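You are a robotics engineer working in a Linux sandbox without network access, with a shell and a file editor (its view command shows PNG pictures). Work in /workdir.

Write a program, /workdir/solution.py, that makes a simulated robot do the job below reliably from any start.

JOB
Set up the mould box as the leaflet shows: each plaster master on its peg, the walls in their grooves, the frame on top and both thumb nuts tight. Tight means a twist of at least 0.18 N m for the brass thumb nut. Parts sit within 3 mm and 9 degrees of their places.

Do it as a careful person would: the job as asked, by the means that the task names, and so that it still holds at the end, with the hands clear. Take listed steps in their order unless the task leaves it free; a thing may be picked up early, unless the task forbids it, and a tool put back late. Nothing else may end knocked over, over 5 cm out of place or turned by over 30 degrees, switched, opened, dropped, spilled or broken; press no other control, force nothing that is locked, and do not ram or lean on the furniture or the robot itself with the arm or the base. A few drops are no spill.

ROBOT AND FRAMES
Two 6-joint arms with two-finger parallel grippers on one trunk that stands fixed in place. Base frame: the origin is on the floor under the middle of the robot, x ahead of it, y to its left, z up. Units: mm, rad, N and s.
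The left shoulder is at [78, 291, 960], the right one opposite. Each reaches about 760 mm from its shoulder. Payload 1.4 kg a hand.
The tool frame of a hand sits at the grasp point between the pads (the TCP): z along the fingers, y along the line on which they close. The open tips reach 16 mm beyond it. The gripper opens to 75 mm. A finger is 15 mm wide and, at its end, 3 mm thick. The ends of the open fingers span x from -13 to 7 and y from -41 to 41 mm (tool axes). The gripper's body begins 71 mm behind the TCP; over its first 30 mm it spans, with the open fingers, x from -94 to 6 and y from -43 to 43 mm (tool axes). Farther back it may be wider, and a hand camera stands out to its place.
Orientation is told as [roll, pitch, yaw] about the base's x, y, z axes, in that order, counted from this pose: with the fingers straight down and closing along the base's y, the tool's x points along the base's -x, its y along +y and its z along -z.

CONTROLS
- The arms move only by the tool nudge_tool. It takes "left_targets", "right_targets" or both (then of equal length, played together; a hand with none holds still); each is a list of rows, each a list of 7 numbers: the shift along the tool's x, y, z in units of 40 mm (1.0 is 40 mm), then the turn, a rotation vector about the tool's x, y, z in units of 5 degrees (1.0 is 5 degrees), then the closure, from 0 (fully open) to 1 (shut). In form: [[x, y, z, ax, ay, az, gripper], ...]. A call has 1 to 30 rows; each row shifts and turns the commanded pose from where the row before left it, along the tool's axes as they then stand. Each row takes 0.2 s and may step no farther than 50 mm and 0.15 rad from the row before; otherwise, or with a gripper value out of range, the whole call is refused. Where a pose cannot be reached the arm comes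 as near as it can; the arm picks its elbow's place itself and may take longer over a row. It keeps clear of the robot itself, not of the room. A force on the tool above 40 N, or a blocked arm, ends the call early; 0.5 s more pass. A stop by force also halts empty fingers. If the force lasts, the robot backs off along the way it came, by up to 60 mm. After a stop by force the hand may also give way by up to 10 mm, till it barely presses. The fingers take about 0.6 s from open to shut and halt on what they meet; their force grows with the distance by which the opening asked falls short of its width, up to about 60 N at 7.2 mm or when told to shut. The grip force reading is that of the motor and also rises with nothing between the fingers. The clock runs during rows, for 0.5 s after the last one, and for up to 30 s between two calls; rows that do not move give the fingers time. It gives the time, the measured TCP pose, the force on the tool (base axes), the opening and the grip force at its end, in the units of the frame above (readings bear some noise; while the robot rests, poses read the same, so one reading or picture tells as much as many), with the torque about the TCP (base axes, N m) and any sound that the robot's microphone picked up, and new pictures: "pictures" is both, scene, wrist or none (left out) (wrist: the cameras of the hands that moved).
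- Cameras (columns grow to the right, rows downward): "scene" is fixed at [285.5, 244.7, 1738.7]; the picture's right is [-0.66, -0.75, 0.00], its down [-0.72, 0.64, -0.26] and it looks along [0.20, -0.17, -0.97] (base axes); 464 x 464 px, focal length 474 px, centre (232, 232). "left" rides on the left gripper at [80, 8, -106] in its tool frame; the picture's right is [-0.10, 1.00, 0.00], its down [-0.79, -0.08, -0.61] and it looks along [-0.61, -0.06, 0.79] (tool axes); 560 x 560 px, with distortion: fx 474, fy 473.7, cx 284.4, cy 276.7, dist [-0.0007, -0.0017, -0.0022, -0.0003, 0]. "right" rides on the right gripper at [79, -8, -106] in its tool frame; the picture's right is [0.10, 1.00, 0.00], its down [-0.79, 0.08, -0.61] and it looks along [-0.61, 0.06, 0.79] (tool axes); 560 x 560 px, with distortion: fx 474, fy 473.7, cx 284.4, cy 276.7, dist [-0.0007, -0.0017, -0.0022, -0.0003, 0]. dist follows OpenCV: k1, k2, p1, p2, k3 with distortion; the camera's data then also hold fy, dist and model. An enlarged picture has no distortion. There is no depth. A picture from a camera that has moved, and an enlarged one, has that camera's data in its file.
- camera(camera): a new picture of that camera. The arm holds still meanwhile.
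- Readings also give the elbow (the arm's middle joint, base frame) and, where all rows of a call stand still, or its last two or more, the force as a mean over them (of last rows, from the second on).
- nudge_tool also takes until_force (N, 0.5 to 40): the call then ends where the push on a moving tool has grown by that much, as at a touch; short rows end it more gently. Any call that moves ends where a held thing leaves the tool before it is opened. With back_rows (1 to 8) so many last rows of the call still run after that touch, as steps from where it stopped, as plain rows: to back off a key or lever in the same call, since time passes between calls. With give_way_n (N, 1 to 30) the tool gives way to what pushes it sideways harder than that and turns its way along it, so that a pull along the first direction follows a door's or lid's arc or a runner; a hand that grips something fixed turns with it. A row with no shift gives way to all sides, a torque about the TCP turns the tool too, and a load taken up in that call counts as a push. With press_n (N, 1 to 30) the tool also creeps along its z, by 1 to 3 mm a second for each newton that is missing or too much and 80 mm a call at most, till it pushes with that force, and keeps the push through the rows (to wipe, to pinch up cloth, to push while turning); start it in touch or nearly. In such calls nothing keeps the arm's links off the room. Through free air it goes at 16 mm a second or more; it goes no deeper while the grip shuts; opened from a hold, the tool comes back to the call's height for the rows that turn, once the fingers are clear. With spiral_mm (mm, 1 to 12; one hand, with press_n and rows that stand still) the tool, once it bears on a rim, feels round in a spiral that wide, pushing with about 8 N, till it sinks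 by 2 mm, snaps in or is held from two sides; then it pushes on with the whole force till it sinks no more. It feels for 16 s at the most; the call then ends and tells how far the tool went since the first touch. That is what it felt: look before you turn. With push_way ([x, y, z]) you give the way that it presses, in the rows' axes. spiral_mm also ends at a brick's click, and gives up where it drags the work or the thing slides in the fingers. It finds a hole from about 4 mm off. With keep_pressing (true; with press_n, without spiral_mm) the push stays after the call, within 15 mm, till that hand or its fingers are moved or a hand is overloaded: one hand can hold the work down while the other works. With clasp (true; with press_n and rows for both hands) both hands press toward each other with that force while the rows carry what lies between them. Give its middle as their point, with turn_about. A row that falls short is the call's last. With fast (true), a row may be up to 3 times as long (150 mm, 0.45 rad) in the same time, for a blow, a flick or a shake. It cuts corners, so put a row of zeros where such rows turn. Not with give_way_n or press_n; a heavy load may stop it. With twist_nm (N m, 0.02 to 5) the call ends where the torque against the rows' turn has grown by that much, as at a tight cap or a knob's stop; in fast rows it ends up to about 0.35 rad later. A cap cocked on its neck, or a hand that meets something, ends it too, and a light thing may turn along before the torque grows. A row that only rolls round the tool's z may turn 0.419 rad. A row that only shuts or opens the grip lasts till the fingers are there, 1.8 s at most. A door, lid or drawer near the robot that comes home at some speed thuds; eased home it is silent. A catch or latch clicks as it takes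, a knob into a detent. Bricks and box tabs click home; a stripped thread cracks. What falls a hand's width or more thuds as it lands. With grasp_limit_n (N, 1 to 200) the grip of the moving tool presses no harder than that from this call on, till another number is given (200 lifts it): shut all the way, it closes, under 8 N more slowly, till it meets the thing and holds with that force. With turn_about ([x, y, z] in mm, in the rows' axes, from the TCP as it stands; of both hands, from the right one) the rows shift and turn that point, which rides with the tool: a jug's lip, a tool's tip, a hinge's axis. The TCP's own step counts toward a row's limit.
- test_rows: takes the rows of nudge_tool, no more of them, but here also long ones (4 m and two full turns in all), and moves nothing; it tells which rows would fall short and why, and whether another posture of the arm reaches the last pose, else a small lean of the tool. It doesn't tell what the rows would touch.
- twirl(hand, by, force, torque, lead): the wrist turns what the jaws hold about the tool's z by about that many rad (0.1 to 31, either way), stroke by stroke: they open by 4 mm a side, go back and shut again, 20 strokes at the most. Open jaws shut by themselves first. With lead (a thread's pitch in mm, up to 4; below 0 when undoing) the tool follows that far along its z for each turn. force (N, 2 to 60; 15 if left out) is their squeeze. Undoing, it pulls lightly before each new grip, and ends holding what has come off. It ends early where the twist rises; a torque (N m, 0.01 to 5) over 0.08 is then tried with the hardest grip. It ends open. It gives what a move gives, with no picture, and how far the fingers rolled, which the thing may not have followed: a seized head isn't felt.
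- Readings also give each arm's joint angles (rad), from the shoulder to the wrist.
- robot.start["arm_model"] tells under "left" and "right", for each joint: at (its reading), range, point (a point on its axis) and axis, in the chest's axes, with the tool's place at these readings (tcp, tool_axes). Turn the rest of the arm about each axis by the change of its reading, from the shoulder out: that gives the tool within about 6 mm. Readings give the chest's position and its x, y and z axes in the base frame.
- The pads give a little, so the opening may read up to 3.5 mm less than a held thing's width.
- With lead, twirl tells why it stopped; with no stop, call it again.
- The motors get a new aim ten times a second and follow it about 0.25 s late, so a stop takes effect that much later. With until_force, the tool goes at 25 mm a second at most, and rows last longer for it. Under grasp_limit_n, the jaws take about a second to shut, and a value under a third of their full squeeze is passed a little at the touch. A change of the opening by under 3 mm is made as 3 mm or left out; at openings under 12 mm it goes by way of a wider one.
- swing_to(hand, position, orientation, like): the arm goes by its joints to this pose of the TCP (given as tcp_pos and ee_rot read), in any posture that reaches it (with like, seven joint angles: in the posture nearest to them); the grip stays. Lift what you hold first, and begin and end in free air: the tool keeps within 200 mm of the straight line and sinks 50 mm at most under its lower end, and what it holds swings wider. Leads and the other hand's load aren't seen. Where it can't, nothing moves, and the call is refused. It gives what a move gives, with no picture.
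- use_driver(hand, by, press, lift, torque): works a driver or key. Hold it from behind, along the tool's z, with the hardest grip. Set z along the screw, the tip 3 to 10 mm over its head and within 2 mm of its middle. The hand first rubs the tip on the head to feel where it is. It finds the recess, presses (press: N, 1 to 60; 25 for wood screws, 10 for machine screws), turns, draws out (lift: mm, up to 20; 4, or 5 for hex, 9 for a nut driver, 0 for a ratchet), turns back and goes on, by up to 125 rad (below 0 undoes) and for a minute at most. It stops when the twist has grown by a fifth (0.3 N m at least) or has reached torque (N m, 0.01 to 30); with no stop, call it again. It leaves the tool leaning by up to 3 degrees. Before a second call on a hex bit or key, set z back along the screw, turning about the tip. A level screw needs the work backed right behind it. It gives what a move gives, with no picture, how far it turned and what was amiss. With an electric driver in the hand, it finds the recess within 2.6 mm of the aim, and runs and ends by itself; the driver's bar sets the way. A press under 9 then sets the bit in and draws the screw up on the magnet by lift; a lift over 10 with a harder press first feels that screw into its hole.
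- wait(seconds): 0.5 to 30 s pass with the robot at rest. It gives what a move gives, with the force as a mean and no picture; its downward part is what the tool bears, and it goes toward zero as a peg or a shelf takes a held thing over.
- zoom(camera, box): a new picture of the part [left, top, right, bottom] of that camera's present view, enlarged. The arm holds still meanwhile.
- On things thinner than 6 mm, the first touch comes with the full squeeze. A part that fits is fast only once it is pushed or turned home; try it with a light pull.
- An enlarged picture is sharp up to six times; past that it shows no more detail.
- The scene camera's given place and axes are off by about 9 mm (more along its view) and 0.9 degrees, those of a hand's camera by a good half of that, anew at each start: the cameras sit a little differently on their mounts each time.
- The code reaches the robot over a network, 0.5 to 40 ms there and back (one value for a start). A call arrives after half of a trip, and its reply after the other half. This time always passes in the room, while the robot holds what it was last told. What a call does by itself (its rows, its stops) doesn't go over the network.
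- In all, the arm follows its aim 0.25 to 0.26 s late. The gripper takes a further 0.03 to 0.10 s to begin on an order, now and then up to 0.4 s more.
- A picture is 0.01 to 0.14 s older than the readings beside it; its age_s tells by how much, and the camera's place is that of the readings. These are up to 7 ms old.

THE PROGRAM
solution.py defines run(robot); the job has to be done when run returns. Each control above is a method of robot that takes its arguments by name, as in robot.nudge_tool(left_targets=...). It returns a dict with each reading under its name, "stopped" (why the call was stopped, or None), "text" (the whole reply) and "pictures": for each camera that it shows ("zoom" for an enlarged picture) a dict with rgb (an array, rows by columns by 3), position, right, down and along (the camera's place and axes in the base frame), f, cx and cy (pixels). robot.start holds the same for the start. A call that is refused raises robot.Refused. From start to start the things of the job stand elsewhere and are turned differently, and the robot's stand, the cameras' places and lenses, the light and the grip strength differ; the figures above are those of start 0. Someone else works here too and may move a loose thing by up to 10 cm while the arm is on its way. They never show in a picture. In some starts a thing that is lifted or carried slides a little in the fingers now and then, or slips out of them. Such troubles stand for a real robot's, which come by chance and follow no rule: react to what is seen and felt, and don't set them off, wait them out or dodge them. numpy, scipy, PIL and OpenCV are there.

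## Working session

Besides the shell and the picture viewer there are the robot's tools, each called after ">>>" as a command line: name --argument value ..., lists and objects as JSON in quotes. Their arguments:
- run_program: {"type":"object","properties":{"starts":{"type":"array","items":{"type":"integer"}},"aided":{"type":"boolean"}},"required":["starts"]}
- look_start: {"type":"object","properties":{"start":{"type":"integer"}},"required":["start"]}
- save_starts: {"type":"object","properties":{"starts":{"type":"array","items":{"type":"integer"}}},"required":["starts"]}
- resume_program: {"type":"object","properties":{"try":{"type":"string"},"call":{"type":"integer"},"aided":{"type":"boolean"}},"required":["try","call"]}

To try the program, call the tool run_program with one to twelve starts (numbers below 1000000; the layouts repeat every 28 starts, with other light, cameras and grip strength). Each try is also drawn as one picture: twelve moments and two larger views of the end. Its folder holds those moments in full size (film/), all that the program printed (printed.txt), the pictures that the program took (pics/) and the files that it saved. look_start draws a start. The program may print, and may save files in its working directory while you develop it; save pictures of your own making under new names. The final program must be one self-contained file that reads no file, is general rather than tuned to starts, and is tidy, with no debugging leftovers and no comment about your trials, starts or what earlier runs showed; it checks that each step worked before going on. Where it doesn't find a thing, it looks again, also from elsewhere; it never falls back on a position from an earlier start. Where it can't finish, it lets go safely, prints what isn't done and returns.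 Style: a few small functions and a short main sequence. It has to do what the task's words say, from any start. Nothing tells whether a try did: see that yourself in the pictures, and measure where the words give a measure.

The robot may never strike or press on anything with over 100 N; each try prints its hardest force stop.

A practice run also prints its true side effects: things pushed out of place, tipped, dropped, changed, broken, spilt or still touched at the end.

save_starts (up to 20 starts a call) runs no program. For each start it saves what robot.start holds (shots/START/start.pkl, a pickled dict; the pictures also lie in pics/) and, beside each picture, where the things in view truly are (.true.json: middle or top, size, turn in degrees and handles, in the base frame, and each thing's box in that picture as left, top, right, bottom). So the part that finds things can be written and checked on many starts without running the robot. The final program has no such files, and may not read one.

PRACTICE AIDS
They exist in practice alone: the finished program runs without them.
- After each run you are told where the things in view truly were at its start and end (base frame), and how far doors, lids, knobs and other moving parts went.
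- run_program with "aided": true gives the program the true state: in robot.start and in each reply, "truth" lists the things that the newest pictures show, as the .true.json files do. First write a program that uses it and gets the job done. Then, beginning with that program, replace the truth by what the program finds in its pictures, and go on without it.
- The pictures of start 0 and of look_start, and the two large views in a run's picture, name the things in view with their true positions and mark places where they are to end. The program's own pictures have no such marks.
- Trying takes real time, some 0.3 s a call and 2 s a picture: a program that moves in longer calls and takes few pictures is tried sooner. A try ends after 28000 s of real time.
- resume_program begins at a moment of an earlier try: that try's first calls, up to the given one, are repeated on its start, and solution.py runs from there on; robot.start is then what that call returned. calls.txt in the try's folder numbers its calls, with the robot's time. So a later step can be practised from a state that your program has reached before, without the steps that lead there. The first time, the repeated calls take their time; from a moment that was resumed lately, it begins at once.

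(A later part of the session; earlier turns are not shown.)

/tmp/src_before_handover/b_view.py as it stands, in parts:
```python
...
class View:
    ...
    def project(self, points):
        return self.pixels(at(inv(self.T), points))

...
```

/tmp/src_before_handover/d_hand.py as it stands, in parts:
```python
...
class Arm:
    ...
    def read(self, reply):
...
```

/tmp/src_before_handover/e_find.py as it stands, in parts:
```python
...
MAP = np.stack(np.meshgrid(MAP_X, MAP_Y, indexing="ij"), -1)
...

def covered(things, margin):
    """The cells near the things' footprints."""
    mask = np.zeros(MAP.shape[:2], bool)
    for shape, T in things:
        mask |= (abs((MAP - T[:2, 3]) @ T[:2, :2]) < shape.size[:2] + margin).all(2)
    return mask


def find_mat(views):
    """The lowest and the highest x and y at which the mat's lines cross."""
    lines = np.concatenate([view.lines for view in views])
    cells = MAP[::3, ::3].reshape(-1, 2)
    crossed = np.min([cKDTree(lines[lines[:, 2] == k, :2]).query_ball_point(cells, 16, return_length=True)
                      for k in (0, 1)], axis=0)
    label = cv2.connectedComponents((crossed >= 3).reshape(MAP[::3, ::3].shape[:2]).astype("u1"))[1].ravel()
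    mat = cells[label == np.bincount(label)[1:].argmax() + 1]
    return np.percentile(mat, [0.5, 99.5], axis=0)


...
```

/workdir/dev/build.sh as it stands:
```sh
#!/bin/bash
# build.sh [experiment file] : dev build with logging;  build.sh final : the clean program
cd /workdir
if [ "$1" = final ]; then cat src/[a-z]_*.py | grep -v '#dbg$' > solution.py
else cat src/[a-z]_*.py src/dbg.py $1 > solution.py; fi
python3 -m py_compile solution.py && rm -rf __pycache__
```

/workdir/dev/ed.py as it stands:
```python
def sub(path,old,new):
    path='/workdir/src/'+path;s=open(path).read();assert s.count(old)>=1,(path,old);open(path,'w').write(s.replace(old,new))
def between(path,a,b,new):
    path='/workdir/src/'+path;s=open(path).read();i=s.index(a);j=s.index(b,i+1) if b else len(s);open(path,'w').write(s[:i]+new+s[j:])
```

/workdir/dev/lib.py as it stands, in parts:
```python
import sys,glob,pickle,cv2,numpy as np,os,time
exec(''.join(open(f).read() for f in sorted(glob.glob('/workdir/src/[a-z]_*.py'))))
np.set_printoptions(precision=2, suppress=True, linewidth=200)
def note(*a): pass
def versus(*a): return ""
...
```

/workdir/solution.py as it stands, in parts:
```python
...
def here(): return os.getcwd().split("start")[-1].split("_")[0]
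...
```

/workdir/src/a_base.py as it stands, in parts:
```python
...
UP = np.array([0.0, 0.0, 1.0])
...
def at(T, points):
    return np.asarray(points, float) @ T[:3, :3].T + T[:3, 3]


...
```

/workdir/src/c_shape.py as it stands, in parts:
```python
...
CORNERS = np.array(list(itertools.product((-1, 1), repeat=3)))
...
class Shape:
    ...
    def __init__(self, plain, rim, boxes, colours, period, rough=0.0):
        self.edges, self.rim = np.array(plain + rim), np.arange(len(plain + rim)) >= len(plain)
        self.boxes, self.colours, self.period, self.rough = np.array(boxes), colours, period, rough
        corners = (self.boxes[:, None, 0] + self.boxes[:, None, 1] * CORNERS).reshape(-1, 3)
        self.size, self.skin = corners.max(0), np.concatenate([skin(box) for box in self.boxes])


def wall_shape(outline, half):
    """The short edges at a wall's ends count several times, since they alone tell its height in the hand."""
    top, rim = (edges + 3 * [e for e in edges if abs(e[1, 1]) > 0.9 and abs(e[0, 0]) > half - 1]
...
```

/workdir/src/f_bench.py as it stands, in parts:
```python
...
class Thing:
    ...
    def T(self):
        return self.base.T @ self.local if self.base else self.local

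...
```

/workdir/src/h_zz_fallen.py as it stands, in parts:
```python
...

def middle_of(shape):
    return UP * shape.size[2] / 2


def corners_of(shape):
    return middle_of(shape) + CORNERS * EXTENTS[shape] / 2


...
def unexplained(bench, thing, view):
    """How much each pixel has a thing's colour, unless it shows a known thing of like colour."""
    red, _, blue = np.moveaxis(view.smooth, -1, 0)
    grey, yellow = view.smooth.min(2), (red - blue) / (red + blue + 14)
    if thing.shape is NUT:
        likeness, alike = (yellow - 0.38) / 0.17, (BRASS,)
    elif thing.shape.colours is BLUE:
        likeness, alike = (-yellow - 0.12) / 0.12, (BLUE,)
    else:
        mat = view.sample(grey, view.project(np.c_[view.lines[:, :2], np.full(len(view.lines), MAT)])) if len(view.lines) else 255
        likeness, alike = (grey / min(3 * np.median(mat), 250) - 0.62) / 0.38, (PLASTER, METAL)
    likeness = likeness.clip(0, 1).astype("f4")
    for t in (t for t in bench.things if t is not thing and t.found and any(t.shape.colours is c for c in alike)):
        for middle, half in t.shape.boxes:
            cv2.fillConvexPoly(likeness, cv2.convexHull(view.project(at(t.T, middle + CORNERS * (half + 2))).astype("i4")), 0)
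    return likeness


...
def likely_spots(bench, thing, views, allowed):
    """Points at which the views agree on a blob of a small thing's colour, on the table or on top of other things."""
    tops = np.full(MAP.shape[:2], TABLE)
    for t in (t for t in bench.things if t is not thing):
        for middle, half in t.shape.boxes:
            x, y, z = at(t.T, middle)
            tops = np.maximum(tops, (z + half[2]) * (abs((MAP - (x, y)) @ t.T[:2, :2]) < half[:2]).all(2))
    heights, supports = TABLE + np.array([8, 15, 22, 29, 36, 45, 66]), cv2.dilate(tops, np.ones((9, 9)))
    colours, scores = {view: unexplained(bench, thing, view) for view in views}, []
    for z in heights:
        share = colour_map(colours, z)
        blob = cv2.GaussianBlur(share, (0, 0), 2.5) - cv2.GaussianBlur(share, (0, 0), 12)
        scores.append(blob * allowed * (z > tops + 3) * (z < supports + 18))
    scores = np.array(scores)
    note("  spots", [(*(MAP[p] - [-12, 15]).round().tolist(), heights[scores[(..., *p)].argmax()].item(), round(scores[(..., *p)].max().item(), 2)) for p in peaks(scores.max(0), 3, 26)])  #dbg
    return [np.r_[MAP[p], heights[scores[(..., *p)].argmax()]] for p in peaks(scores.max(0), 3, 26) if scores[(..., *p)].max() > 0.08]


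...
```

View /workdir/v/a.png

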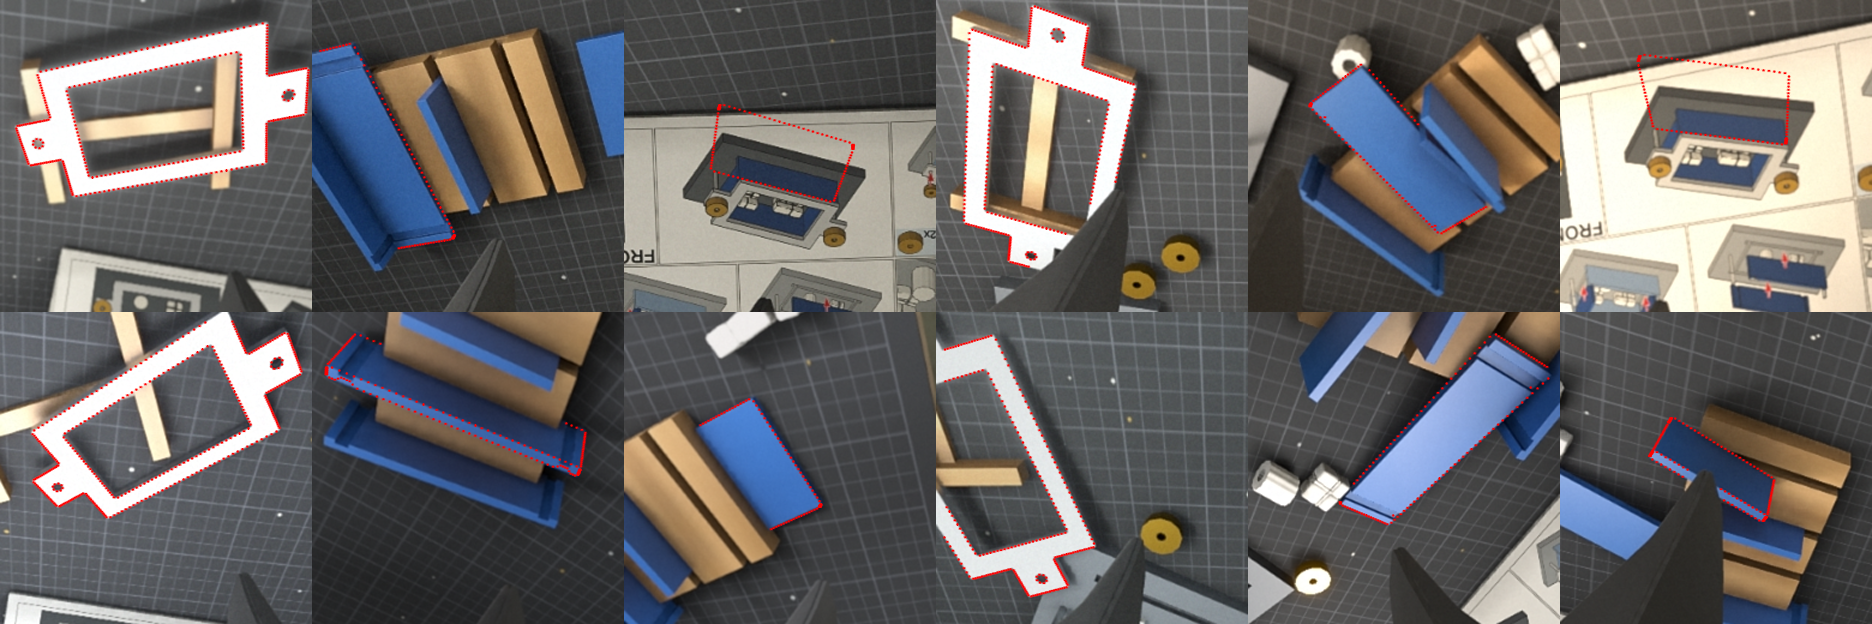

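```bash
cd /workdir && cat > /tmp/p4.py <<'E'
exec(open('/workdir/dev/ed.py').read())
between('e_find.py','def covered(','def find_mat','''def under(T, middle, half):
    """The cells under a box."""
    return (abs((MAP - at(T, middle)[:2]) @ T[:2, :3]) < half).all(2)


def covered(things, margin):
    """The cells near the things' footprints."""
    masks = [under(T, shape.middle, shape.size - shape.middle + margin) for shape, T in things]
    return np.any([np.zeros(MAP.shape[:2]), *masks], axis=0)


''')
sub('c_shape.py','''for box in self.boxes])


def wall_shape''','''for box in self.boxes])
        self.middle = UP * self.size[2] / 2


def wall_shape''')
between('h_zz_fallen.py','def middle_of','def corners_of','')
import re
for f in ('h_zz_fallen.py','i_main.py'):
    p='/workdir/src/'+f;s=open(p).read();s=re.sub(r'middle_of\(([a-z.]+)\)',r'\1.middle',s);open(p,'w').write(s)
sub('h_zz_fallen.py','''            x, y, z = at(t.T, middle)
            tops = np.maximum(tops, (z + half[2]) * (abs((MAP - (x, y)) @ t.T[:2, :2]) < half[:2]).all(2))
''','''            tops = np.maximum(tops, (at(t.T, middle)[2] + abs(t.T[2, :3]) @ half) * under(t.T, middle, half))
''')
between('h_zz_fallen.py','    likeness = likeness.clip(0, 1)','    return likeness','''    likeness = likeness.clip(0, 1).astype("f4")
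    known = [at(t.T, middle + CORNERS * (half + 2)) for t in bench.things
             if t is not thing and t.found and any(t.shape.colours is c for c in alike) for middle, half in t.shape.boxes]
    for points in [bench.fixed, *known]:
        cv2.fillConvexPoly(likeness, cv2.convexHull(view.project(points).astype("i4")), 0)
''')
E
python3 /tmp/p4.py; sed -i 's/^def note(\*a): pass/def note(*a): pass\ndef middle_of(s): return s.middle/' dev/lib.py; (python3 dev/t30.py v/a1.png 044_start15 044_start3 > /tmp/a.txt 2>&1 & python3 dev/t26.py 044_start0:8:9:10:11:12:13 044_start10:8:9:10:11:12:13 044_start15:8:9:10:11:12:13 > /tmp/b.txt 2>&1; wait; cat /tmp/a.txt /tmp/b.txt); grep -h DROP runs/044_start0/log.txt runs/044_start10/log.txt runs/044_start15/log.txt | cut -c1-200
```

```text
044_start15 [('frame', array([ 515., -128.,  754.]), False), ('long wall', array([494., 318., 745.]), True), ('long wall', array([-1988.,   -15.,   740.]), False), ('short wall', array([409., 314., 745.]), True), ('short wall', array([-1988.,   -15.,   740.]), False)]
   frame 0.9 [ 515. -128.  757.] tilt 0.0 29s
   frame 0.21 [ 521. -126.  749.] tilt 39.0 29s
   frame 0.17 [ 508. -132.  772.] tilt 9.0 29s
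   long wall 0.85 [469. 316. 762.] tilt 91.0 31s
   long wall 0.75 [476. 316. 752.] tilt 90.0 31s
   long wall 0.44 [470. 320. 743.] tilt 94.0 31s
   short wall 0.81 [303. 309. 743.] tilt 92.0 24s
   short wall 0.63 [302. 309. 751.] tilt 102.0 24s
   short wall 0.41 [301. 310. 773.] tilt 87.0 24s
044_start3 [('frame', array([423., -28., 754.]), False), ('long wall', array([487., 381., 745.]), True), ('long wall', array([-1988.,   -15.,   740.]), False), ('short wall', array([410., 422., 745.]), True), ('short wall', array([-1988.,   -15.,   740.]), False)]
   frame 0.92 [423. -28. 757.] tilt 0.0 24s
   frame 0.24 [421. -16. 771.] tilt 3.0 24s
   frame 0.2 [454. 197. 750.] tilt 3.0 24s
   long wall 0.6 [422. 384. 765.] tilt 88.0 27s
   long wall 0.44 [424. 391. 756.] tilt 128.0 27s
   long wall 0.39 [417. 379. 772.] tilt 99.0 27s
   short wall 0.58 [389. 414. 783.] tilt 0.0 20s
   short wall 0.38 [388. 426. 787.] tilt 82.0 20s
   short wall 0.32 [388. 415. 771.] tilt 28.0 20s
044_start0
  wall block [393. 215. 740.] [(400.0, 217.0, 755.0, 0.58), (554.0, -193.0, 755.0, 0.54), (470.0, -91.0, 755.0, 0.54)]
  double step [-1988.   -15.   740.] [(554.0, -193.0, 755.0, 0.54), (470.0, -91.0, 755.0, 0.54), (576.0, -165.0, 748.0, 0.53)]
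  column [427. -21. 740.] [(430.0, -25.0, 755.0, 0.62), (554.0, -193.0, 755.0, 0.54), (470.0, -91.0, 755.0, 0.54)]
  floor square [400. -65. 740.] [(402.0, -65.0, 748.0, 0.73), (554.0, -193.0, 755.0, 0.54), (470.0, -91.0, 755.0, 0.53)]
  thumb nut [367.  36. 740.] [(366.0, 35.0, 748.0, 0.47), (362.0, 61.0, 769.0, 0.15), (452.0, 309.0, 769.0, 0.03)]
  thumb nut [402. -21. 740.] [(400.0, -21.0, 755.0, 0.45), (390.0, -45.0, 769.0, 0.16), (452.0, 309.0, 769.0, 0.03)]
044_start10
  wall block [323. 297. 740.] [(322.0, 303.0, 755.0, 0.62), (508.0, -87.0, 755.0, 0.49), (314.0, 121.0, 769.0, 0.48)]
  double step [423. 209. 740.] [(422.0, 203.0, 755.0, 0.68), (508.0, -87.0, 755.0, 0.49), (314.0, 121.0, 769.0, 0.48)]
  column [-1988.   -15.   740.] [(508.0, -87.0, 755.0, 0.49), (314.0, 121.0, 769.0, 0.48), (494.0, -35.0, 762.0, 0.48)]
  floor square [458. 206. 740.] [(458.0, 207.0, 748.0, 0.65), (508.0, -87.0, 755.0, 0.49), (314.0, 121.0, 769.0, 0.48)]
  thumb nut [347.   2. 740.] [(348.0, 1.0, 755.0, 0.57), (348.0, 27.0, 769.0, 0.17), (500.0, 345.0, 769.0, 0.08)]
  thumb nut [480. 129. 740.] [(476.0, 139.0, 748.0, 0.25), (476.0, 109.0, 762.0, 0.12), (500.0, 345.0, 769.0, 0.08)]
044_start15
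  wall block [407. 184. 740.] [(406.0, 185.0, 755.0, 0.54), (420.0, 163.0, 748.0, 0.21), (508.0, -211.0, 755.0, 0.2)]
  double step [342. 166. 740.] [(340.0, 159.0, 755.0, 0.47), (508.0, -211.0, 755.0, 0.2), (574.0, -193.0, 755.0, 0.19)]
  column [468. 145. 740.] [(472.0, 143.0, 755.0, 0.6), (508.0, -211.0, 755.0, 0.2), (574.0, -193.0, 755.0, 0.19)]
  floor square [355. 110. 740.] [(354.0, 111.0, 748.0, 0.65), (508.0, -211.0, 755.0, 0.2), (574.0, -193.0, 755.0, 0.19)]
  thumb nut [309.  90. 740.] [(306.0, 91.0, 748.0, 0.67), (358.0, 323.0, 776.0, 0.19), (364.0, 295.0, 769.0, 0.14)]
  thumb nut [ 365. -145.  740.] [(364.0, -145.0, 748.0, 0.7), (358.0, 323.0, 776.0, 0.19), (364.0, -119.0, 755.0, 0.15)]
97 DROP wall block (389,143,812) [([392.0, 215.0, 749.0], 0, -160.0)]
117 DROP double step (450,138,813) [([358.0, 201.0, 751.0], 0, -80.0)]
142 DROP column (424,47,803) [([426.0, -20.0, 752.0], 0, 167.0)]
164 DROP floor square (397,115,814) [([400.0, -64.0, 746.0], 0, -45.0)]
186 DROP thumb nut (339,128,864) [([366.0, 36.0, 747.0], 0, -5.0), ([513.0, -44.0, 747.0], 0, 148.0)]
237 DROP thumb nut (501,138,862) [([366.0, 36.0, 747.0], 0, -5.0), ([401.0, -21.0, 747.0], 0, 147.0)]
259 DROP long wall (444,207,826) [([581.0, 339.0, 767.0], 0, -75.0), ([540.0, 328.0, 767.0], 0, -75.0)]
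279 DROP short wall (354,121,873) [([500.0, 318.0, 767.0], 0, -75.0), ([415.0, 295.0, 743.0], 90, -75.0)]
300 DROP frame (338,123,850) [([512.0, -142.0, 751.0], 10, -52.0)]
98 DROP wall block (354,165,808) [([324.0, 297.0, 749.0], 0, 103.0)]
119 DROP double step (317,95,811) [([316.0, 127.0, 765.0], 0, 142.0)]
161 DROP column (367,169,808) [([433.0, 205.0, 752.0], 0, 63.0)]
228 DROP thumb nut (420,61,863) [([481.0, 128.0, 747.0], 0, 87.0), ([396.0, -50.0, 747.0], 0, 178.0)]
256 DROP long wall (345,91,825) [([552.0, 346.0, 767.0], 6, -94.0), ([510.0, 258.0, 755.0], 91, -101.0)]
277 DROP short wall (405,225,864) [([466.0, 351.0, 767.0], 0, -93.0), ([421.0, 322.0, 781.0], 0, -109.0)]
299 DROP frame (330,76,852) [([457.0, -43.0, 755.0], 6, -73.0)]
191 DROP wall block (388,14,802) [([407.0, 183.0, 749.0], 0, 121.0)]
214 DROP double step (327,-35,803) [([383.0, 117.0, 751.0], 0, 159.0)]
256 DROP column (361,44,804) [([468.0, 145.0, 752.0], 0, -58.0)]
279 DROP floor square (364,22,811) [([355.0, 110.0, 746.0], 0, 97.0)]
301 DROP thumb nut (363,60,833) [([310.0, 90.0, 747.0], 0, -23.0), ([371.0, -139.0, 747.0], 0, 165.0)]
321 DROP thumb nut (284,-51,859) [([310.0, 90.0, 747.0], 0, -23.0), ([366.0, -142.0, 747.0], 180, -95.0)]
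339 DROP long wall (416,79,837) [([493.0, 317.0, 767.0], 2, -88.0), ([468.0, 315.0, 762.0], 90, -88.0)]
359 DROP short wall (401,110,869) [([409.0, 314.0, 767.0], 0, -87.0), ([303.0, 308.0, 743.0], 90, -88.0)]
381 DROP frame (404,-71,840) [([515.0, -129.0, 757.0], 0, -71.0)]
```

```bash
cd /workdir && dev/build.sh dev/e22.py && python3 - <<'E'
import ast,builtins
src=open('/workdir/solution.py').read();t=ast.parse(src)
names={n.id for n in ast.walk(t) if isinstance(n,ast.Name) and isinstance(n.ctx,ast.Store)}|{n.name for n in ast.walk(t) if isinstance(n,(ast.FunctionDef,ast.ClassDef))}|{a.arg for n in ast.walk(t) if isinstance(n,ast.arguments) for a in n.args+n.kwonlyargs+[x for x in (n.vararg,n.kwarg) if x]}|{(a.asname or a.name).split('.')[0] for n in ast.walk(t) if isinstance(n,(ast.Import,ast.ImportFrom)) for a in n.names}|{n.name for n in ast.walk(t) if isinstance(n,ast.ExceptHandler)}
print({n.id for n in ast.walk(t) if isinstance(n,ast.Name) and n.id not in names and not hasattr(builtins,n.id)})
E
cd /tmp && python3 -c "exec(open('/workdir/solution.py').read().replace('int(here())','73'))"
```

```text
set()
```

>>> run_program --starts '[73,74,75,76,77,78,79,80,81,82,83,84]' --aided true

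```text
start 73: the program ran to its end; ended at 4848 s after 2240 calls; force stops 0; side effects: none; picture: runs/046_start73/film.png
truly, at the start (base frame, mm): grooved mould plate middle [477.0, 19.0, 776.0], turned 101.0 degrees; double step master middle [358.0, -37.0, 751.0], turned -169.0 degrees; fluted column master middle [317.0, 62.0, 752.0], turned 83.0 degrees; floor square master middle [248.0, -5.0, 746.0], turned 72.0 degrees; long mould wall middle [509.0, 278.0, 767.0], turned -57.0 degrees; short mould wall middle [439.0, 232.0, 767.0], turned -57.0 degrees; long mould wall middle [474.0, 255.0, 767.0], turned -57.0 degrees; short mould wall middle [404.0, 209.0, 767.0], turned -57.0 degrees; clamping frame middle [482.0, -266.0, 757.0], turned -82.0 degrees; brass thumb nut middle [268.0, -163.0, 747.0], turned -23.0 degrees; brass thumb nut middle [386.0, -186.0, 747.0], turned 138.0 degrees; slotted parts holder middle [456.0, 244.0, 749.0], turned -57.0 degrees; ribbed parts rest middle [482.0, -266.0, 747.0], turned -82.0 degrees; leaflet middle [736.0, -72.0, 873.0], turned -100.0 degrees
truly, at the end (base frame, mm): grooved mould plate middle [339.0, -26.0, 776.0], turned 39.0 degrees; wall block master middle [307.0, -30.0, 763.0], turned -141.0 degrees; double step master middle [289.0, 379.0, 753.0], turned 178.0 degrees; fluted column master middle [326.0, 86.0, 752.0], turned 88.0 degrees; long mould wall middle [509.0, 278.0, 767.0], turned -57.0 degrees; short mould wall middle [439.0, 232.0, 767.0], turned -57.0 degrees; long mould wall middle [474.0, 255.0, 767.0], turned -57.0 degrees; short mould wall middle [404.0, 209.0, 767.0], turned -57.0 degrees; clamping frame middle [482.0, -266.0, 757.0], turned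 -82.0 degrees; brass thumb nut middle [268.0, -163.0, 747.0], turned -23.0 degrees; brass thumb nut middle [386.0, -186.0, 747.0], turned 138.0 degrees; slotted parts holder middle [456.0, 244.0, 749.0], turned -57.0 degrees; ribbed parts rest middle [482.0, -266.0, 747.0], turned -82.0 degrees
truly, parts that move: door lever turns from 0 (shut) to 40 (open) degrees: -0 at the start, -0 to -0 on the way, -0 at the end
Trying again: the plate can't be moved.
Trying again: the plate can't be moved.
Trying again: dropped on purpose.
Trying again: the double step will not stand upright.
Trying again: the double step will not stand upright.
Trying again: the double step will not stand upright.
Trying again: the double step will not stand upright.
Trying again: the left hand lost its load or met something.
Trying again: the left hand lost its load or met something.
Not done: the frame is not in its place; the long wall is not in its place; the long wall is not in its place; the short wall is not in its place; the short wall is not in its place; the double step is not in its place; the column is not in its place; the floor square is not in its place; the thumb nut is not in its place; the thumb nut is not in its place; a thumb nut is not tight; a thumb nut is not tight.

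start 74: the program ran to its end; ended at 2084 s after 1162 calls; force stops 0; side effects: none; picture: runs/046_start74/film.png
truly, at the start (base frame, mm): grooved mould plate middle [533.0, -59.0, 776.0], turned 89.0 degrees; wall block master middle [311.0, 122.0, 749.0], turned -146.0 degrees; double step master middle [369.0, -38.0, 751.0], turned -112.0 degrees; fluted column master middle [399.0, 26.0, 752.0], turned 44.0 degrees; floor square master middle [394.0, -257.0, 746.0], turned 126.0 degrees; long mould wall middle [584.0, 235.0, 767.0], turned -74.0 degrees; short mould wall middle [503.0, 211.0, 767.0], turned -74.0 degrees; long mould wall middle [544.0, 223.0, 767.0], turned -74.0 degrees; short mould wall middle [463.0, 200.0, 767.0], turned -74.0 degrees; clamping frame middle [621.0, -280.0, 757.0], turned -85.0 degrees; brass thumb nut middle [315.0, -261.0, 747.0], turned 147.0 degrees; brass thumb nut middle [338.0, -166.0, 747.0], turned 149.0 degrees; slotted parts holder middle [524.0, 217.0, 749.0], turned -74.0 degrees; ribbed parts rest middle [621.0, -280.0, 747.0], turned -85.0 degrees
truly, at the end (base frame, mm): grooved mould plate middle [355.0, -18.0, 776.0], turned 125.0 degrees; fluted column master middle [356.0, 13.0, 766.0], turned -127.0 degrees; long mould wall middle [386.0, 4.0, 770.0], turned -55.0 degrees; short mould wall middle [389.0, -66.0, 770.0], turned -144.0 degrees; long mould wall middle [323.0, -41.0, 770.0], turned 125.0 degrees; short mould wall middle [320.0, 30.0, 770.0], turned 35.0 degrees; clamping frame middle [355.0, -19.0, 795.0], turned -54.0 degrees; brass thumb nut middle [308.0, 48.0, 811.0], turned 141.0 degrees; brass thumb nut middle [402.0, -84.0, 811.0], turned -69.0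 degrees; slotted parts holder middle [515.0, 211.0, 749.0], turned -75.0 degrees; ribbed parts rest middle [621.0, -280.0, 747.0], turned -85.0 degrees
truly, parts that move: door lever turns from 0 (shut) to 40 (open) degrees: -0 at the start, -0 to -0 on the way, -0 at the end
Trying again: the double step is not where it was.
Trying again: dropped on purpose.
Trying again: the left hand lost its load or met something.
Trying again: dropped on purpose.
Trying again: dropped on purpose.
Not done: a thumb nut is not tight; a thumb nut is not tight.

start 75: the program ran to its end; ended at 2017 s after 1142 calls; force stops 0; side effects: none; picture: runs/046_start75/film.png
truly, at the start (base frame, mm): grooved mould plate middle [532.0, 79.0, 776.0], turned 34.0 degrees; wall block master middle [349.0, 44.0, 749.0], turned 156.0 degrees; double step master middle [507.0, 444.0, 751.0], turned 157.0 degrees; fluted column master middle [284.0, -195.0, 752.0], turned -65.0 degrees; floor square master middle [462.0, -97.0, 746.0], turned 94.0 degrees; long mould wall middle [464.0, 287.0, 767.0], turned -85.0 degrees; short mould wall middle [381.0, 279.0, 767.0], turned -85.0 degrees; long mould wall middle [423.0, 283.0, 767.0], turned -85.0 degrees; short mould wall middle [339.0, 276.0, 767.0], turned -85.0 degrees; clamping frame middle [590.0, -169.0, 757.0], turned -93.0 degrees; brass thumb nut middle [340.0, -56.0, 747.0], turned -73.0 degrees; brass thumb nut middle [339.0, 93.0, 747.0], turned -94.0 degrees; slotted parts holder middle [402.0, 281.0, 749.0], turned -85.0 degrees; ribbed parts rest middle [590.0, -169.0, 747.0], turned -93.0 degrees
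truly, at the end (base frame, mm): grooved mould plate middle [368.0, -6.0, 776.0], turned 33.0 degrees; wall block master middle [337.0, -7.0, 763.0], turned -147.0 degrees; double step master middle [383.0, 21.0, 765.0], turned 33.0 degrees; fluted column master middle [398.0, -9.0, 766.0], turned -2.0 degrees; floor square master middle [354.0, -36.0, 760.0], turned 123.0 degrees; long mould wall middle [389.0, -39.0, 770.0], turned -147.0 degrees; short mould wall middle [319.0, -38.0, 770.0], turned -57.0 degrees; long mould wall middle [346.0, 26.0, 770.0], turned 33.0 degrees; short mould wall middle [417.0, 27.0, 770.0], turned -57.0 degrees; clamping frame middle [469.0, -53.0, 780.0], turned -28.0 degrees; brass thumb nut middle [351.0, -141.0, 747.0], turned -75.0 degrees; brass thumb nut middle [339.0, 93.0, 747.0], turned -94.0 degrees; slotted parts holder middle [401.0, 281.0, 749.0], turned -85.0 degrees; ribbed parts rest middle [590.0, -169.0, 747.0], turned -93.0 degrees
truly, parts that move: door lever turns from 0 (shut) to 40 (open) degrees: -0 at the start, -0 to -0 on the way, -0 at the end
Trying again: dropped on purpose.
Trying again: dropped on purpose.
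Trying again: dropped on purpose.
Trying again: a leaning long wall is out of reach.
Trying again: a leaning long wall is out of reach.
Trying again: a leaning long wall is out of reach.
Trying again: a leaning long wall is out of reach.
Trying again: a leaning long wall is out of reach.
Trying again: a leaning long wall is out of reach.
Not done: the frame is not in its place; the thumb nut is not in its place; the thumb nut is not in its place; a thumb nut is not tight; a thumb nut is not tight.

start 76: the program ran to its end; ended at 2033 s after 1144 calls; force stops 0; side effects: none; picture: runs/046_start76/film.png
truly, at the start (base frame, mm): grooved mould plate middle [474.0, 91.0, 776.0], turned 102.0 degrees; wall block master middle [237.0, 155.0, 749.0], turned 120.0 degrees; double step master middle [278.0, 70.0, 751.0], turned -56.0 degrees; fluted column master middle [242.0, -113.0, 752.0], turned -36.0 degrees; floor square master middle [342.0, 13.0, 746.0], turned -129.0 degrees; long mould wall middle [524.0, 297.0, 767.0], turned -78.0 degrees; short mould wall middle [442.0, 280.0, 767.0], turned -78.0 degrees; long mould wall middle [483.0, 289.0, 767.0], turned -78.0 degrees; short mould wall middle [400.0, 272.0, 767.0], turned -78.0 degrees; clamping frame middle [509.0, -152.0, 757.0], turned -81.0 degrees; brass thumb nut middle [337.0, -103.0, 747.0], turned -24.0 degrees; brass thumb nut middle [308.0, -222.0, 747.0], turned -55.0 degrees; slotted parts holder middle [462.0, 285.0, 749.0], turned -78.0 degrees; ribbed parts rest middle [509.0, -152.0, 747.0], turned -81.0 degrees; leaflet middle [686.0, 140.0, 873.0], turned -90.0 degrees
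truly, at the end (base frame, mm): grooved mould plate middle [398.0, 67.0, 776.0], turned 102.0 degrees; wall block master middle [387.0, 38.0, 763.0], turned 103.0 degrees; double step master middle [377.0, 92.0, 765.0], turned 103.0 degrees; fluted column master middle [411.0, 94.0, 766.0], turned 41.0 degrees; long mould wall middle [356.0, 58.0, 770.0], turned 102.0 degrees; short mould wall middle [410.0, 10.0, 770.0], turned 12.0 degrees; long mould wall middle [436.0, 76.0, 770.0], turned -78.0 degrees; short mould wall middle [401.0, 41.0, 775.0], turned 13.0 degrees; clamping frame middle [509.0, -152.0, 757.0], turned -81.0 degrees; brass thumb nut middle [337.0, -103.0, 747.0], turned -24.0 degrees; brass thumb nut middle [308.0, -222.0, 747.0], turned -55.0 degrees; slotted parts holder middle [462.0, 285.0, 749.0], turned -78.0 degrees; ribbed parts rest middle [509.0, -152.0, 747.0], turned -81.0 degrees
truly, parts that move: door lever turns from 0 (shut) to 40 (open) degrees: -0 at the start, -0 to -0 on the way, -0 at the end
Trying again: the double step is not where it was.
Trying again: dropped on purpose.
Trying again: dropped on purpose.
Trying again: a part is out of reach.
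Trying again: the short wall is out of reach.
Trying again: a part can't be found.
Trying again: the fingers missed the short wall.
Trying again: a part is out of reach.
Trying again: a part can't be found.
Not done: the frame is not in its place; the short wall is not in its place; the thumb nut is not in its place; the thumb nut is not in its place; a thumb nut is not tight; a thumb nut is not tight.

start 77: the program ran to its end; ended at 1570 s after 899 calls; force stops 0; side effects: none; picture: runs/046_start77/film.png
truly, at the start (base frame, mm): grooved mould plate middle [311.0, 152.0, 776.0], turned -148.0 degrees; wall block master middle [237.0, 506.0, 749.0], turned -70.0 degrees; double step master middle [390.0, 541.0, 751.0], turned 20.0 degrees; fluted column master middle [485.0, 218.0, 752.0], turned 171.0 degrees; floor square master middle [272.0, -63.0, 746.0], turned -174.0 degrees; long mould wall middle [455.0, 375.0, 767.0], turned -102.0 degrees; short mould wall middle [373.0, 393.0, 767.0], turned -102.0 degrees; long mould wall middle [414.0, 384.0, 767.0], turned -102.0 degrees; short mould wall middle [332.0, 402.0, 767.0], turned -102.0 degrees; clamping frame middle [374.0, -124.0, 757.0], turned -84.0 degrees; brass thumb nut middle [459.0, 169.0, 747.0], turned -101.0 degrees; brass thumb nut middle [472.0, 35.0, 747.0], turned 5.0 degrees; ribbed parts rest middle [374.0, -124.0, 747.0], turned -84.0 degrees; slotted parts holder middle [394.0, 389.0, 749.0], turned -102.0 degrees
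truly, at the end (base frame, mm): grooved mould plate middle [348.0, 125.0, 776.0], turned 163.0 degrees; wall block master middle [368.0, 101.0, 763.0], turned 163.0 degrees; double step master middle [317.0, 119.0, 765.0], turned 163.0 degrees; fluted column master middle [331.0, 149.0, 766.0], turned -54.0 degrees; floor square master middle [379.0, 132.0, 760.0], turned 163.0 degrees; long mould wall middle [359.0, 162.0, 770.0], turned -17.0 degrees; short mould wall middle [292.0, 142.0, 770.0], turned 73.0 degrees; long mould wall middle [336.0, 88.0, 770.0], turned 163.0 degrees; short mould wall middle [404.0, 108.0, 770.0], turned 73.0 degrees; clamping frame middle [347.0, 124.0, 795.0], turned -17.0 degrees; brass thumb nut middle [271.0, 148.0, 811.0], turned 178.0 degrees; brass thumb nut middle [426.0, 101.0, 811.0], turned 28.0 degrees; slotted parts holder middle [393.0, 389.0, 749.0], turned -102.0 degrees; ribbed parts rest middle [374.0, -124.0, 747.0], turned -84.0 degrees
Trying again: dropped on purpose.
Trying again: dropped on purpose.
Trying again: dropped on purpose.
Not done: a thumb nut is not tight; a thumb nut is not tight.

start 78: the program ran to its end; ended at 2030 s after 1094 calls; force stops 0; side effects: none; picture: runs/046_start78/film.png
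truly, at the start (base frame, mm): grooved mould plate middle [554.0, 203.0, 776.0], turned -94.0 degrees; wall block master middle [422.0, 150.0, 749.0], turned 133.0 degrees; double step master middle [350.0, 464.0, 751.0], turned 178.0 degrees; fluted column master middle [492.0, -16.0, 752.0], turned 95.0 degrees; floor square master middle [409.0, 74.0, 746.0], turned -108.0 degrees; long mould wall middle [572.0, 432.0, 767.0], turned -90.0 degrees; short mould wall middle [488.0, 432.0, 767.0], turned -90.0 degrees; long mould wall middle [530.0, 432.0, 767.0], turned -90.0 degrees; short mould wall middle [446.0, 432.0, 767.0], turned -90.0 degrees; clamping frame middle [641.0, -17.0, 757.0], turned -79.0 degrees; brass thumb nut middle [495.0, 61.0, 747.0], turned 55.0 degrees; brass thumb nut middle [682.0, 132.0, 747.0], turned -164.0 degrees; slotted parts holder middle [509.0, 432.0, 749.0], turned -90.0 degrees; ribbed parts rest middle [641.0, -17.0, 747.0], turned -79.0 degrees
truly, at the end (base frame, mm): grooved mould plate middle [435.0, 147.0, 776.0], turned -105.0 degrees; wall block master middle [458.0, 167.0, 763.0], turned -105.0 degrees; double step master middle [442.0, 116.0, 765.0], turned -105.0 degrees; fluted column master middle [410.0, 129.0, 766.0], turned -136.0 degrees; floor square master middle [426.0, 178.0, 760.0], turned -105.0 degrees; long mould wall middle [397.0, 157.0, 770.0], turned 75.0 degrees; short mould wall middle [488.0, 432.0, 767.0], turned -90.0 degrees; long mould wall middle [472.0, 137.0, 770.0], turned -105.0 degrees; short mould wall middle [535.0, 232.0, 751.0], turned -96.0 degrees; clamping frame middle [641.0, -17.0, 757.0], turned -79.0 degrees; brass thumb nut middle [418.0, -11.0, 747.0], turned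 45.0 degrees; brass thumb nut middle [682.0, 132.0, 747.0], turned -164.0 degrees; slotted parts holder middle [509.0, 432.0, 749.0], turned -90.0 degrees
truly, parts that move: door lever turns from 0 (shut) to 40 (open) degrees: -0 at the start, -0 to -0 on the way, -0 at the end
Trying again: the wall block is not where it was.
Trying again: dropped on purpose.
Trying again: dropped on purpose.
Trying again: a part is out of reach.
Trying again: a part is out of reach.
Trying again: a part is out of reach.
Trying again: a part is out of reach.
Trying again: a part is out of reach.
Trying again: a part is out of reach.
Not done: the frame is not in its place; the short wall is not in its place; the short wall is not in its place; the thumb nut is not in its place; the thumb nut is not in its place; a thumb nut is not tight; a thumb nut is not tight.

start 79: the program ran to its end; ended at 1426 s after 837 calls; force stops 0; side effects: none; picture: runs/046_start79/film.png
truly, at the start (base frame, mm): grooved mould plate middle [538.0, 26.0, 776.0], turned 81.0 degrees; wall block master middle [383.0, 114.0, 749.0], turned -115.0 degrees; double step master middle [368.0, -1.0, 751.0], turned -161.0 degrees; fluted column master middle [336.0, 58.0, 752.0], turned -20.0 degrees; floor square master middle [398.0, -156.0, 746.0], turned -67.0 degrees; long mould wall middle [584.0, 227.0, 767.0], turned -98.0 degrees; short mould wall middle [501.0, 238.0, 767.0], turned -98.0 degrees; long mould wall middle [542.0, 232.0, 767.0], turned -98.0 degrees; short mould wall middle [459.0, 243.0, 767.0], turned -98.0 degrees; clamping frame middle [541.0, -202.0, 757.0], turned -83.0 degrees; brass thumb nut middle [364.0, -322.0, 747.0], turned -2.0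 degrees; brass thumb nut middle [339.0, -205.0, 747.0], turned -53.0 degrees; ribbed parts rest middle [541.0, -202.0, 747.0], turned -83.0 degrees; slotted parts holder middle [522.0, 235.0, 749.0], turned -98.0 degrees; door middle [-150.0, 622.0, 999.0], turned to 0.0 degrees (shut 0.0, open 100.0)
truly, at the end (base frame, mm): grooved mould plate middle [358.0, 8.0, 776.0], turned 118.0 degrees; fluted column master middle [363.0, 39.0, 766.0], turned -62.0 degrees; long mould wall middle [392.0, 27.0, 770.0], turned -62.0 degrees; short mould wall middle [385.0, -44.0, 770.0], turned -152.0 degrees; long mould wall middle [323.0, -10.0, 770.0], turned 118.0 degrees; short mould wall middle [330.0, 60.0, 770.0], turned 28.0 degrees; clamping frame middle [357.0, 7.0, 795.0], turned -62.0 degrees; brass thumb nut middle [396.0, -63.0, 811.0], turned 13.0 degrees; slotted parts holder middle [506.0, 238.0, 749.0], turned -98.0 degrees; ribbed parts rest middle [541.0, -202.0, 747.0], turned -83.0 degrees
truly, parts that move: door turns from 0 (shut) to 100 (open) degrees: 0 at the start, 0 to 0 on the way, 0 at the end
Trying again: dropped on purpose.
Trying again: dropped on purpose.
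Trying again: dropped on purpose.
Not done: a thumb nut is not tight; a thumb nut is not tight.

start 80: the program ran to its end; ended at 1636 s after 941 calls; force stops 0; side effects: none; picture: runs/046_start80/film.png
truly, at the start (base frame, mm): grooved mould plate middle [420.0, 143.0, 776.0], turned 23.0 degrees; wall block master middle [213.0, 362.0, 749.0], turned 170.0 degrees; double step master middle [218.0, 268.0, 751.0], turned -128.0 degrees; fluted column master middle [567.0, -83.0, 752.0], turned 79.0 degrees; floor square master middle [228.0, 144.0, 746.0], turned -8.0 degrees; long mould wall middle [498.0, 424.0, 767.0], turned -83.0 degrees; short mould wall middle [414.0, 414.0, 767.0], turned -83.0 degrees; long mould wall middle [456.0, 419.0, 767.0], turned -83.0 degrees; short mould wall middle [373.0, 409.0, 767.0], turned -83.0 degrees; clamping frame middle [458.0, -103.0, 757.0], turned -86.0 degrees; brass thumb nut middle [265.0, 77.0, 747.0], turned 103.0 degrees; brass thumb nut middle [313.0, -14.0, 747.0], turned -35.0 degrees; ribbed parts rest middle [458.0, -103.0, 747.0], turned -86.0 degrees; slotted parts holder middle [435.0, 417.0, 749.0], turned -83.0 degrees; leaflet middle [673.0, 164.0, 873.0], turned -89.0 degrees
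truly, at the end (base frame, mm): grooved mould plate middle [420.0, 143.0, 776.0], turned 23.0 degrees; wall block master middle [390.0, 149.0, 763.0], turned -157.0 degrees; double step master middle [440.0, 167.0, 765.0], turned 22.0 degrees; fluted column master middle [450.0, 135.0, 766.0], turned -80.0 degrees; floor square master middle [400.0, 117.0, 760.0], turned 112.0 degrees; long mould wall middle [404.0, 183.0, 770.0], turned 23.0 degrees; short mould wall middle [413.0, 414.0, 767.0], turned -83.0 degrees; long mould wall middle [493.0, 215.0, 767.0], turned -120.0 degrees; short mould wall middle [372.0, 409.0, 767.0], turned -83.0 degrees; clamping frame middle [458.0, -103.0, 757.0], turned -86.0 degrees; brass thumb nut middle [265.0, 77.0, 747.0], turned 103.0 degrees; brass thumb nut middle [313.0, -14.0, 747.0], turned -35.0 degrees; slotted parts holder middle [434.0, 416.0, 749.0], turned -83.0 degrees; ribbed parts rest middle [458.0, -103.0, 747.0], turned -86.0 degrees
Trying again: dropped on purpose.
Trying again: a part is out of reach.
Trying again: a part is out of reach.
Trying again: a part is out of reach.
Trying again: a part is out of reach.
Trying again: a part is out of reach.
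Trying again: a part is out of reach.
Trying again: a part is out of reach.
Trying again: a part is out of reach.
Not done: the frame is not in its place; the long wall is not in its place; the short wall is not in its place; the short wall is not in its place; the thumb nut is not in its place; the thumb nut is not in its place; a thumb nut is not tight; a thumb nut is not tight.

start 81: the program ran to its end; ended at 1469 s after 899 calls; force stops 0; side effects: none; picture: runs/046_start81/film.png
truly, at the start (base frame, mm): grooved mould plate middle [514.0, 173.0, 776.0], turned -77.0 degrees; wall block master middle [462.0, 309.0, 749.0], turned -14.0 degrees; double step master middle [381.0, 190.0, 751.0], turned -134.0 degrees; fluted column master middle [648.0, 125.0, 752.0], turned 38.0 degrees; floor square master middle [696.0, 169.0, 746.0], turned 135.0 degrees; long mould wall middle [562.0, 407.0, 767.0], turned -116.0 degrees; short mould wall middle [486.0, 443.0, 767.0], turned -116.0 degrees; long mould wall middle [524.0, 425.0, 767.0], turned -116.0 degrees; short mould wall middle [448.0, 461.0, 767.0], turned -116.0 degrees; clamping frame middle [559.0, -109.0, 757.0], turned -93.0 degrees; brass thumb nut middle [454.0, -87.0, 747.0], turned 32.0 degrees; brass thumb nut middle [449.0, -163.0, 747.0], turned 113.0 degrees; ribbed parts rest middle [559.0, -109.0, 747.0], turned -93.0 degrees; slotted parts holder middle [505.0, 434.0, 749.0], turned -116.0 degrees; door middle [-100.0, 772.0, 999.0], turned to 0.0 degrees (shut 0.0, open 100.0)
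truly, at the end (base frame, mm): grooved mould plate middle [425.0, 82.0, 776.0], turned -126.0 degrees; wall block master middle [454.0, 93.0, 763.0], turned -126.0 degrees; double step master middle [421.0, 50.0, 765.0], turned -126.0 degrees; fluted column master middle [395.0, 74.0, 766.0], turned -57.0 degrees; floor square master middle [428.0, 114.0, 760.0], turned 144.0 degrees; long mould wall middle [393.0, 105.0, 770.0], turned 54.0 degrees; short mould wall middle [460.0, 130.0, 770.0], turned 144.0 degrees; long mould wall middle [456.0, 59.0, 770.0], turned -126.0 degrees; clamping frame middle [424.0, 81.0, 795.0], turned -126.0 degrees; brass thumb nut middle [473.0, 147.0, 811.0], turned -111.0 degrees; brass thumb nut middle [378.0, 16.0, 811.0], turned 159.0 degrees; slotted parts holder middle [500.0, 435.0, 749.0], turned -116.0 degrees
truly, parts that move: door turns from 0 (shut) to 100 (open) degrees: 0 at the start, 0 to 0 on the way, 0 at the end; door lever turns from 0 (shut) to 40 (open) degrees: -0 at the start, -0 to -0 on the way, -0 at the end
Trying again: dropped on purpose.
Trying again: dropped on purpose.
Trying again: dropped on purpose.
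Not done: a thumb nut is not tight; a thumb nut is not tight.

start 82: the program ran to its end; ended at 3855 s after 1526 calls; force stops 0; side effects: none; picture: runs/046_start82/film.png
truly, at the start (base frame, mm): grooved mould plate middle [392.0, 133.0, 776.0], turned -157.0 degrees; wall block master middle [361.0, 365.0, 749.0], turned -132.0 degrees; double step master middle [340.0, 3.0, 751.0], turned 18.0 degrees; fluted column master middle [248.0, 39.0, 752.0], turned 74.0 degrees; floor square master middle [413.0, -88.0, 746.0], turned 4.0 degrees; long mould wall middle [564.0, 322.0, 767.0], turned -82.0 degrees; short mould wall middle [480.0, 310.0, 767.0], turned -82.0 degrees; long mould wall middle [522.0, 316.0, 767.0], turned -82.0 degrees; short mould wall middle [439.0, 304.0, 767.0], turned -82.0 degrees; clamping frame middle [523.0, -140.0, 757.0], turned -76.0 degrees; brass thumb nut middle [335.0, -116.0, 747.0], turned -64.0 degrees; brass thumb nut middle [340.0, -189.0, 747.0], turned 108.0 degrees; ribbed parts rest middle [523.0, -140.0, 747.0], turned -76.0 degrees; slotted parts holder middle [501.0, 313.0, 749.0], turned -82.0 degrees
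truly, at the end (base frame, mm): grooved mould plate middle [322.0, 11.0, 776.0], turned 77.0 degrees; wall block master middle [231.0, -1.0, 749.0], turned -111.0 degrees; double step master middle [259.0, -188.0, 751.0], turned 39.0 degrees; fluted column master middle [260.0, -109.0, 752.0], turned 70.0 degrees; floor square master middle [406.0, -141.0, 746.0], turned 10.0 degrees; long mould wall middle [564.0, 322.0, 767.0], turned -82.0 degrees; short mould wall middle [480.0, 310.0, 767.0], turned -82.0 degrees; long mould wall middle [522.0, 316.0, 767.0], turned -82.0 degrees; short mould wall middle [439.0, 304.0, 767.0], turned -82.0 degrees; clamping frame middle [524.0, -139.0, 757.0], turned -77.0 degrees; brass thumb nut middle [335.0, -116.0, 747.0], turned -64.0 degrees; brass thumb nut middle [335.0, -187.0, 747.0], turned 113.0 degrees; slotted parts holder middle [501.0, 313.0, 749.0], turned -82.0 degrees; ribbed parts rest middle [525.0, -139.0, 747.0], turned -77.0 degrees
Trying again: the plate is not where it was.
Trying again: the plate is not where it was.
Trying again: the right hand lost its load or met something.
Trying again: the wall block rolled away.
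Trying again: the double step rolled away.
Trying again: the wall block rolled away.
Trying again: the wall block rolled away.
Trying again: the wall block rolled away.
Trying again: the wall block is not where it was.
Not done: the frame is not in its place; the long wall is not in its place; the long wall is not in its place; the short wall is not in its place; the short wall is not in its place; the wall block is not in its place; the double step is not in its place; the column is not in its place; the floor square is not in its place; the thumb nut is not in its place; the thumb nut is not in its place; a thumb nut is not tight; a thumb nut is not tight.

start 83: the program ran to its end; ended at 1849 s after 1094 calls; force stops 0; side effects: none; picture: runs/046_start83/film.png
truly, at the start (base frame, mm): grooved mould plate middle [597.0, 54.0, 776.0], turned 88.0 degrees; wall block master middle [479.0, 57.0, 749.0], turned 127.0 degrees; double step master middle [339.0, 269.0, 751.0], turned -53.0 degrees; fluted column master middle [350.0, 41.0, 752.0], turned -172.0 degrees; floor square master middle [425.0, -9.0, 746.0], turned -1.0 degrees; long mould wall middle [537.0, 282.0, 767.0], turned -73.0 degrees; short mould wall middle [457.0, 257.0, 767.0], turned -73.0 degrees; long mould wall middle [497.0, 270.0, 767.0], turned -73.0 degrees; short mould wall middle [417.0, 244.0, 767.0], turned -73.0 degrees; clamping frame middle [592.0, -182.0, 757.0], turned -117.0 degrees; brass thumb nut middle [477.0, 4.0, 747.0], turned -149.0 degrees; brass thumb nut middle [439.0, -99.0, 747.0], turned 38.0 degrees; door middle [-100.0, 672.0, 999.0], turned to 0.0 degrees (shut 0.0, open 100.0); slotted parts holder middle [477.0, 263.0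, 749.0], turned -73.0 degrees; ribbed parts rest middle [592.0, -182.0, 747.0], turned -117.0 degrees
truly, at the end (base frame, mm): grooved mould plate middle [413.0, 69.0, 776.0], turned 77.0 degrees; wall block master middle [390.0, 47.0, 763.0], turned -103.0 degrees; double step master middle [404.0, 99.0, 765.0], turned 77.0 degrees; fluted column master middle [436.0, 88.0, 766.0], turned -62.0 degrees; floor square master middle [422.0, 37.0, 760.0], turned 77.0 degrees; long mould wall middle [576.0, 291.0, 753.0], turned -72.0 degrees; short mould wall middle [457.0, 257.0, 767.0], turned -72.0 degrees; long mould wall middle [375.0, 78.0, 770.0], turned 77.0 degrees; short mould wall middle [417.0, 244.0, 767.0], turned -72.0 degrees; clamping frame middle [592.0, -182.0, 757.0], turned -117.0 degrees; brass thumb nut middle [351.0, -156.0, 747.0], turned -135.0 degrees; brass thumb nut middle [439.0, -99.0, 747.0], turned 38.0 degrees; slotted parts holder middle [477.0, 263.0, 749.0], turned -72.0 degrees; ribbed parts rest middle [592.0, -182.0, 747.0], turned -117.0 degrees
truly, parts that move: door turns from 0 (shut) to 100 (open) degrees: 0 at the start, 0 to 0 on the way, 0 at the end
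Trying again: dropped on purpose.
Trying again: a part is out of reach.
Trying again: a part is out of reach.
Trying again: a part is out of reach.
Trying again: a part is out of reach.
Trying again: a part is out of reach.
Trying again: a part is out of reach.
Trying again: a part is out of reach.
Trying again: a part is out of reach.
Not done: the frame is not in its place; the long wall is not in its place; the short wall is not in its place; the short wall is not in its place; the thumb nut is not in its place; the thumb nut is not in its place; a thumb nut is not tight; a thumb nut is not tight.

start 84: the program ran to its end; ended at 2187 s after 1055 calls; force stops 0; side effects: none; picture: runs/046_start84/film.png
truly, at the start (base frame, mm): grooved mould plate middle [491.0, 125.0, 776.0], turned 0.0 degrees; wall block master middle [362.0, 300.0, 749.0], turned -133.0 degrees; double step master middle [347.0, 221.0, 751.0], turned -102.0 degrees; fluted column master middle [447.0, -43.0, 752.0], turned -168.0 degrees; floor square master middle [385.0, -92.0, 746.0], turned -52.0 degrees; long mould wall middle [581.0, 339.0, 767.0], turned -75.0 degrees; short mould wall middle [500.0, 318.0, 767.0], turned -75.0 degrees; long mould wall middle [540.0, 328.0, 767.0], turned -75.0 degrees; short mould wall middle [459.0, 307.0, 767.0], turned -75.0 degrees; clamping frame middle [510.0, -210.0, 757.0], turned -66.0 degrees; brass thumb nut middle [364.0, 26.0, 747.0], turned -3.0 degrees; brass thumb nut middle [513.0, -44.0, 747.0], turned 148.0 degrees; door lever middle [189.0, 672.0, 1021.0], turned to -0.0 degrees (shut 0.0, open 40.0); door middle [-100.0, 672.0, 999.0], turned to 0.0 degrees (shut 0.0, open 100.0); ribbed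 parts rest middle [510.0, -210.0, 747.0], turned -66.0 degrees; slotted parts holder middle [520.0, 323.0, 749.0], turned -75.0 degrees
truly, at the end (base frame, mm): grooved mould plate middle [422.0, 143.0, 776.0], turned -12.0 degrees; wall block master middle [400.0, 165.0, 763.0], turned 168.0 degrees; double step master middle [452.0, 151.0, 765.0], turned -20.0 degrees; fluted column master middle [441.0, 119.0, 766.0], turned -137.0 degrees; floor square master middle [391.0, 133.0, 760.0], turned -12.0 degrees; long mould wall middle [600.0, 355.0, 767.0], turned -65.0 degrees; short mould wall middle [524.0, 319.0, 767.0], turned -65.0 degrees; long mould wall middle [449.0, 224.0, 743.0], turned -12.0 degrees; short mould wall middle [496.0, 284.0, 767.0], turned -65.0 degrees; clamping frame middle [510.0, -210.0, 757.0], turned -66.0 degrees; brass thumb nut middle [364.0, 26.0, 747.0], turned -3.0 degrees; door lever middle [189.0, 672.0, 1021.0], turned to -0.0 degrees (shut 0.0, open 40.0); slotted parts holder middle [543.0, 329.0, 749.0], turned -65.0 degrees; ribbed parts rest middle [510.0, -210.0, 747.0], turned -66.0 degrees
truly, parts that move: door lever turns from 0 (shut) to 40 (open) degrees: -0 at the start, -0 to -0 on the way, -0 at the end; door turns from 0 (shut) to 100 (open) degrees: 0 at the start, 0 to 0 on the way, 0 at the end
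Trying again: dropped on purpose.
Trying again: dropped on purpose.
Trying again: the long wall has moved.
Trying again: a part is out of reach.
Trying again: a part is out of reach.
Trying again: the long wall is not where it was.
Trying again: a part is out of reach.
Trying again: a part is out of reach.
Trying again: a part is out of reach.
Not done: the frame is not in its place; the long wall is not in its place; the long wall is not in its place; the short wall is not in its place; the short wall is not in its place; the thumb nut is not in its place; the thumb nut is not in its place; a thumb nut is not tight; a thumb nut is not tight.
```

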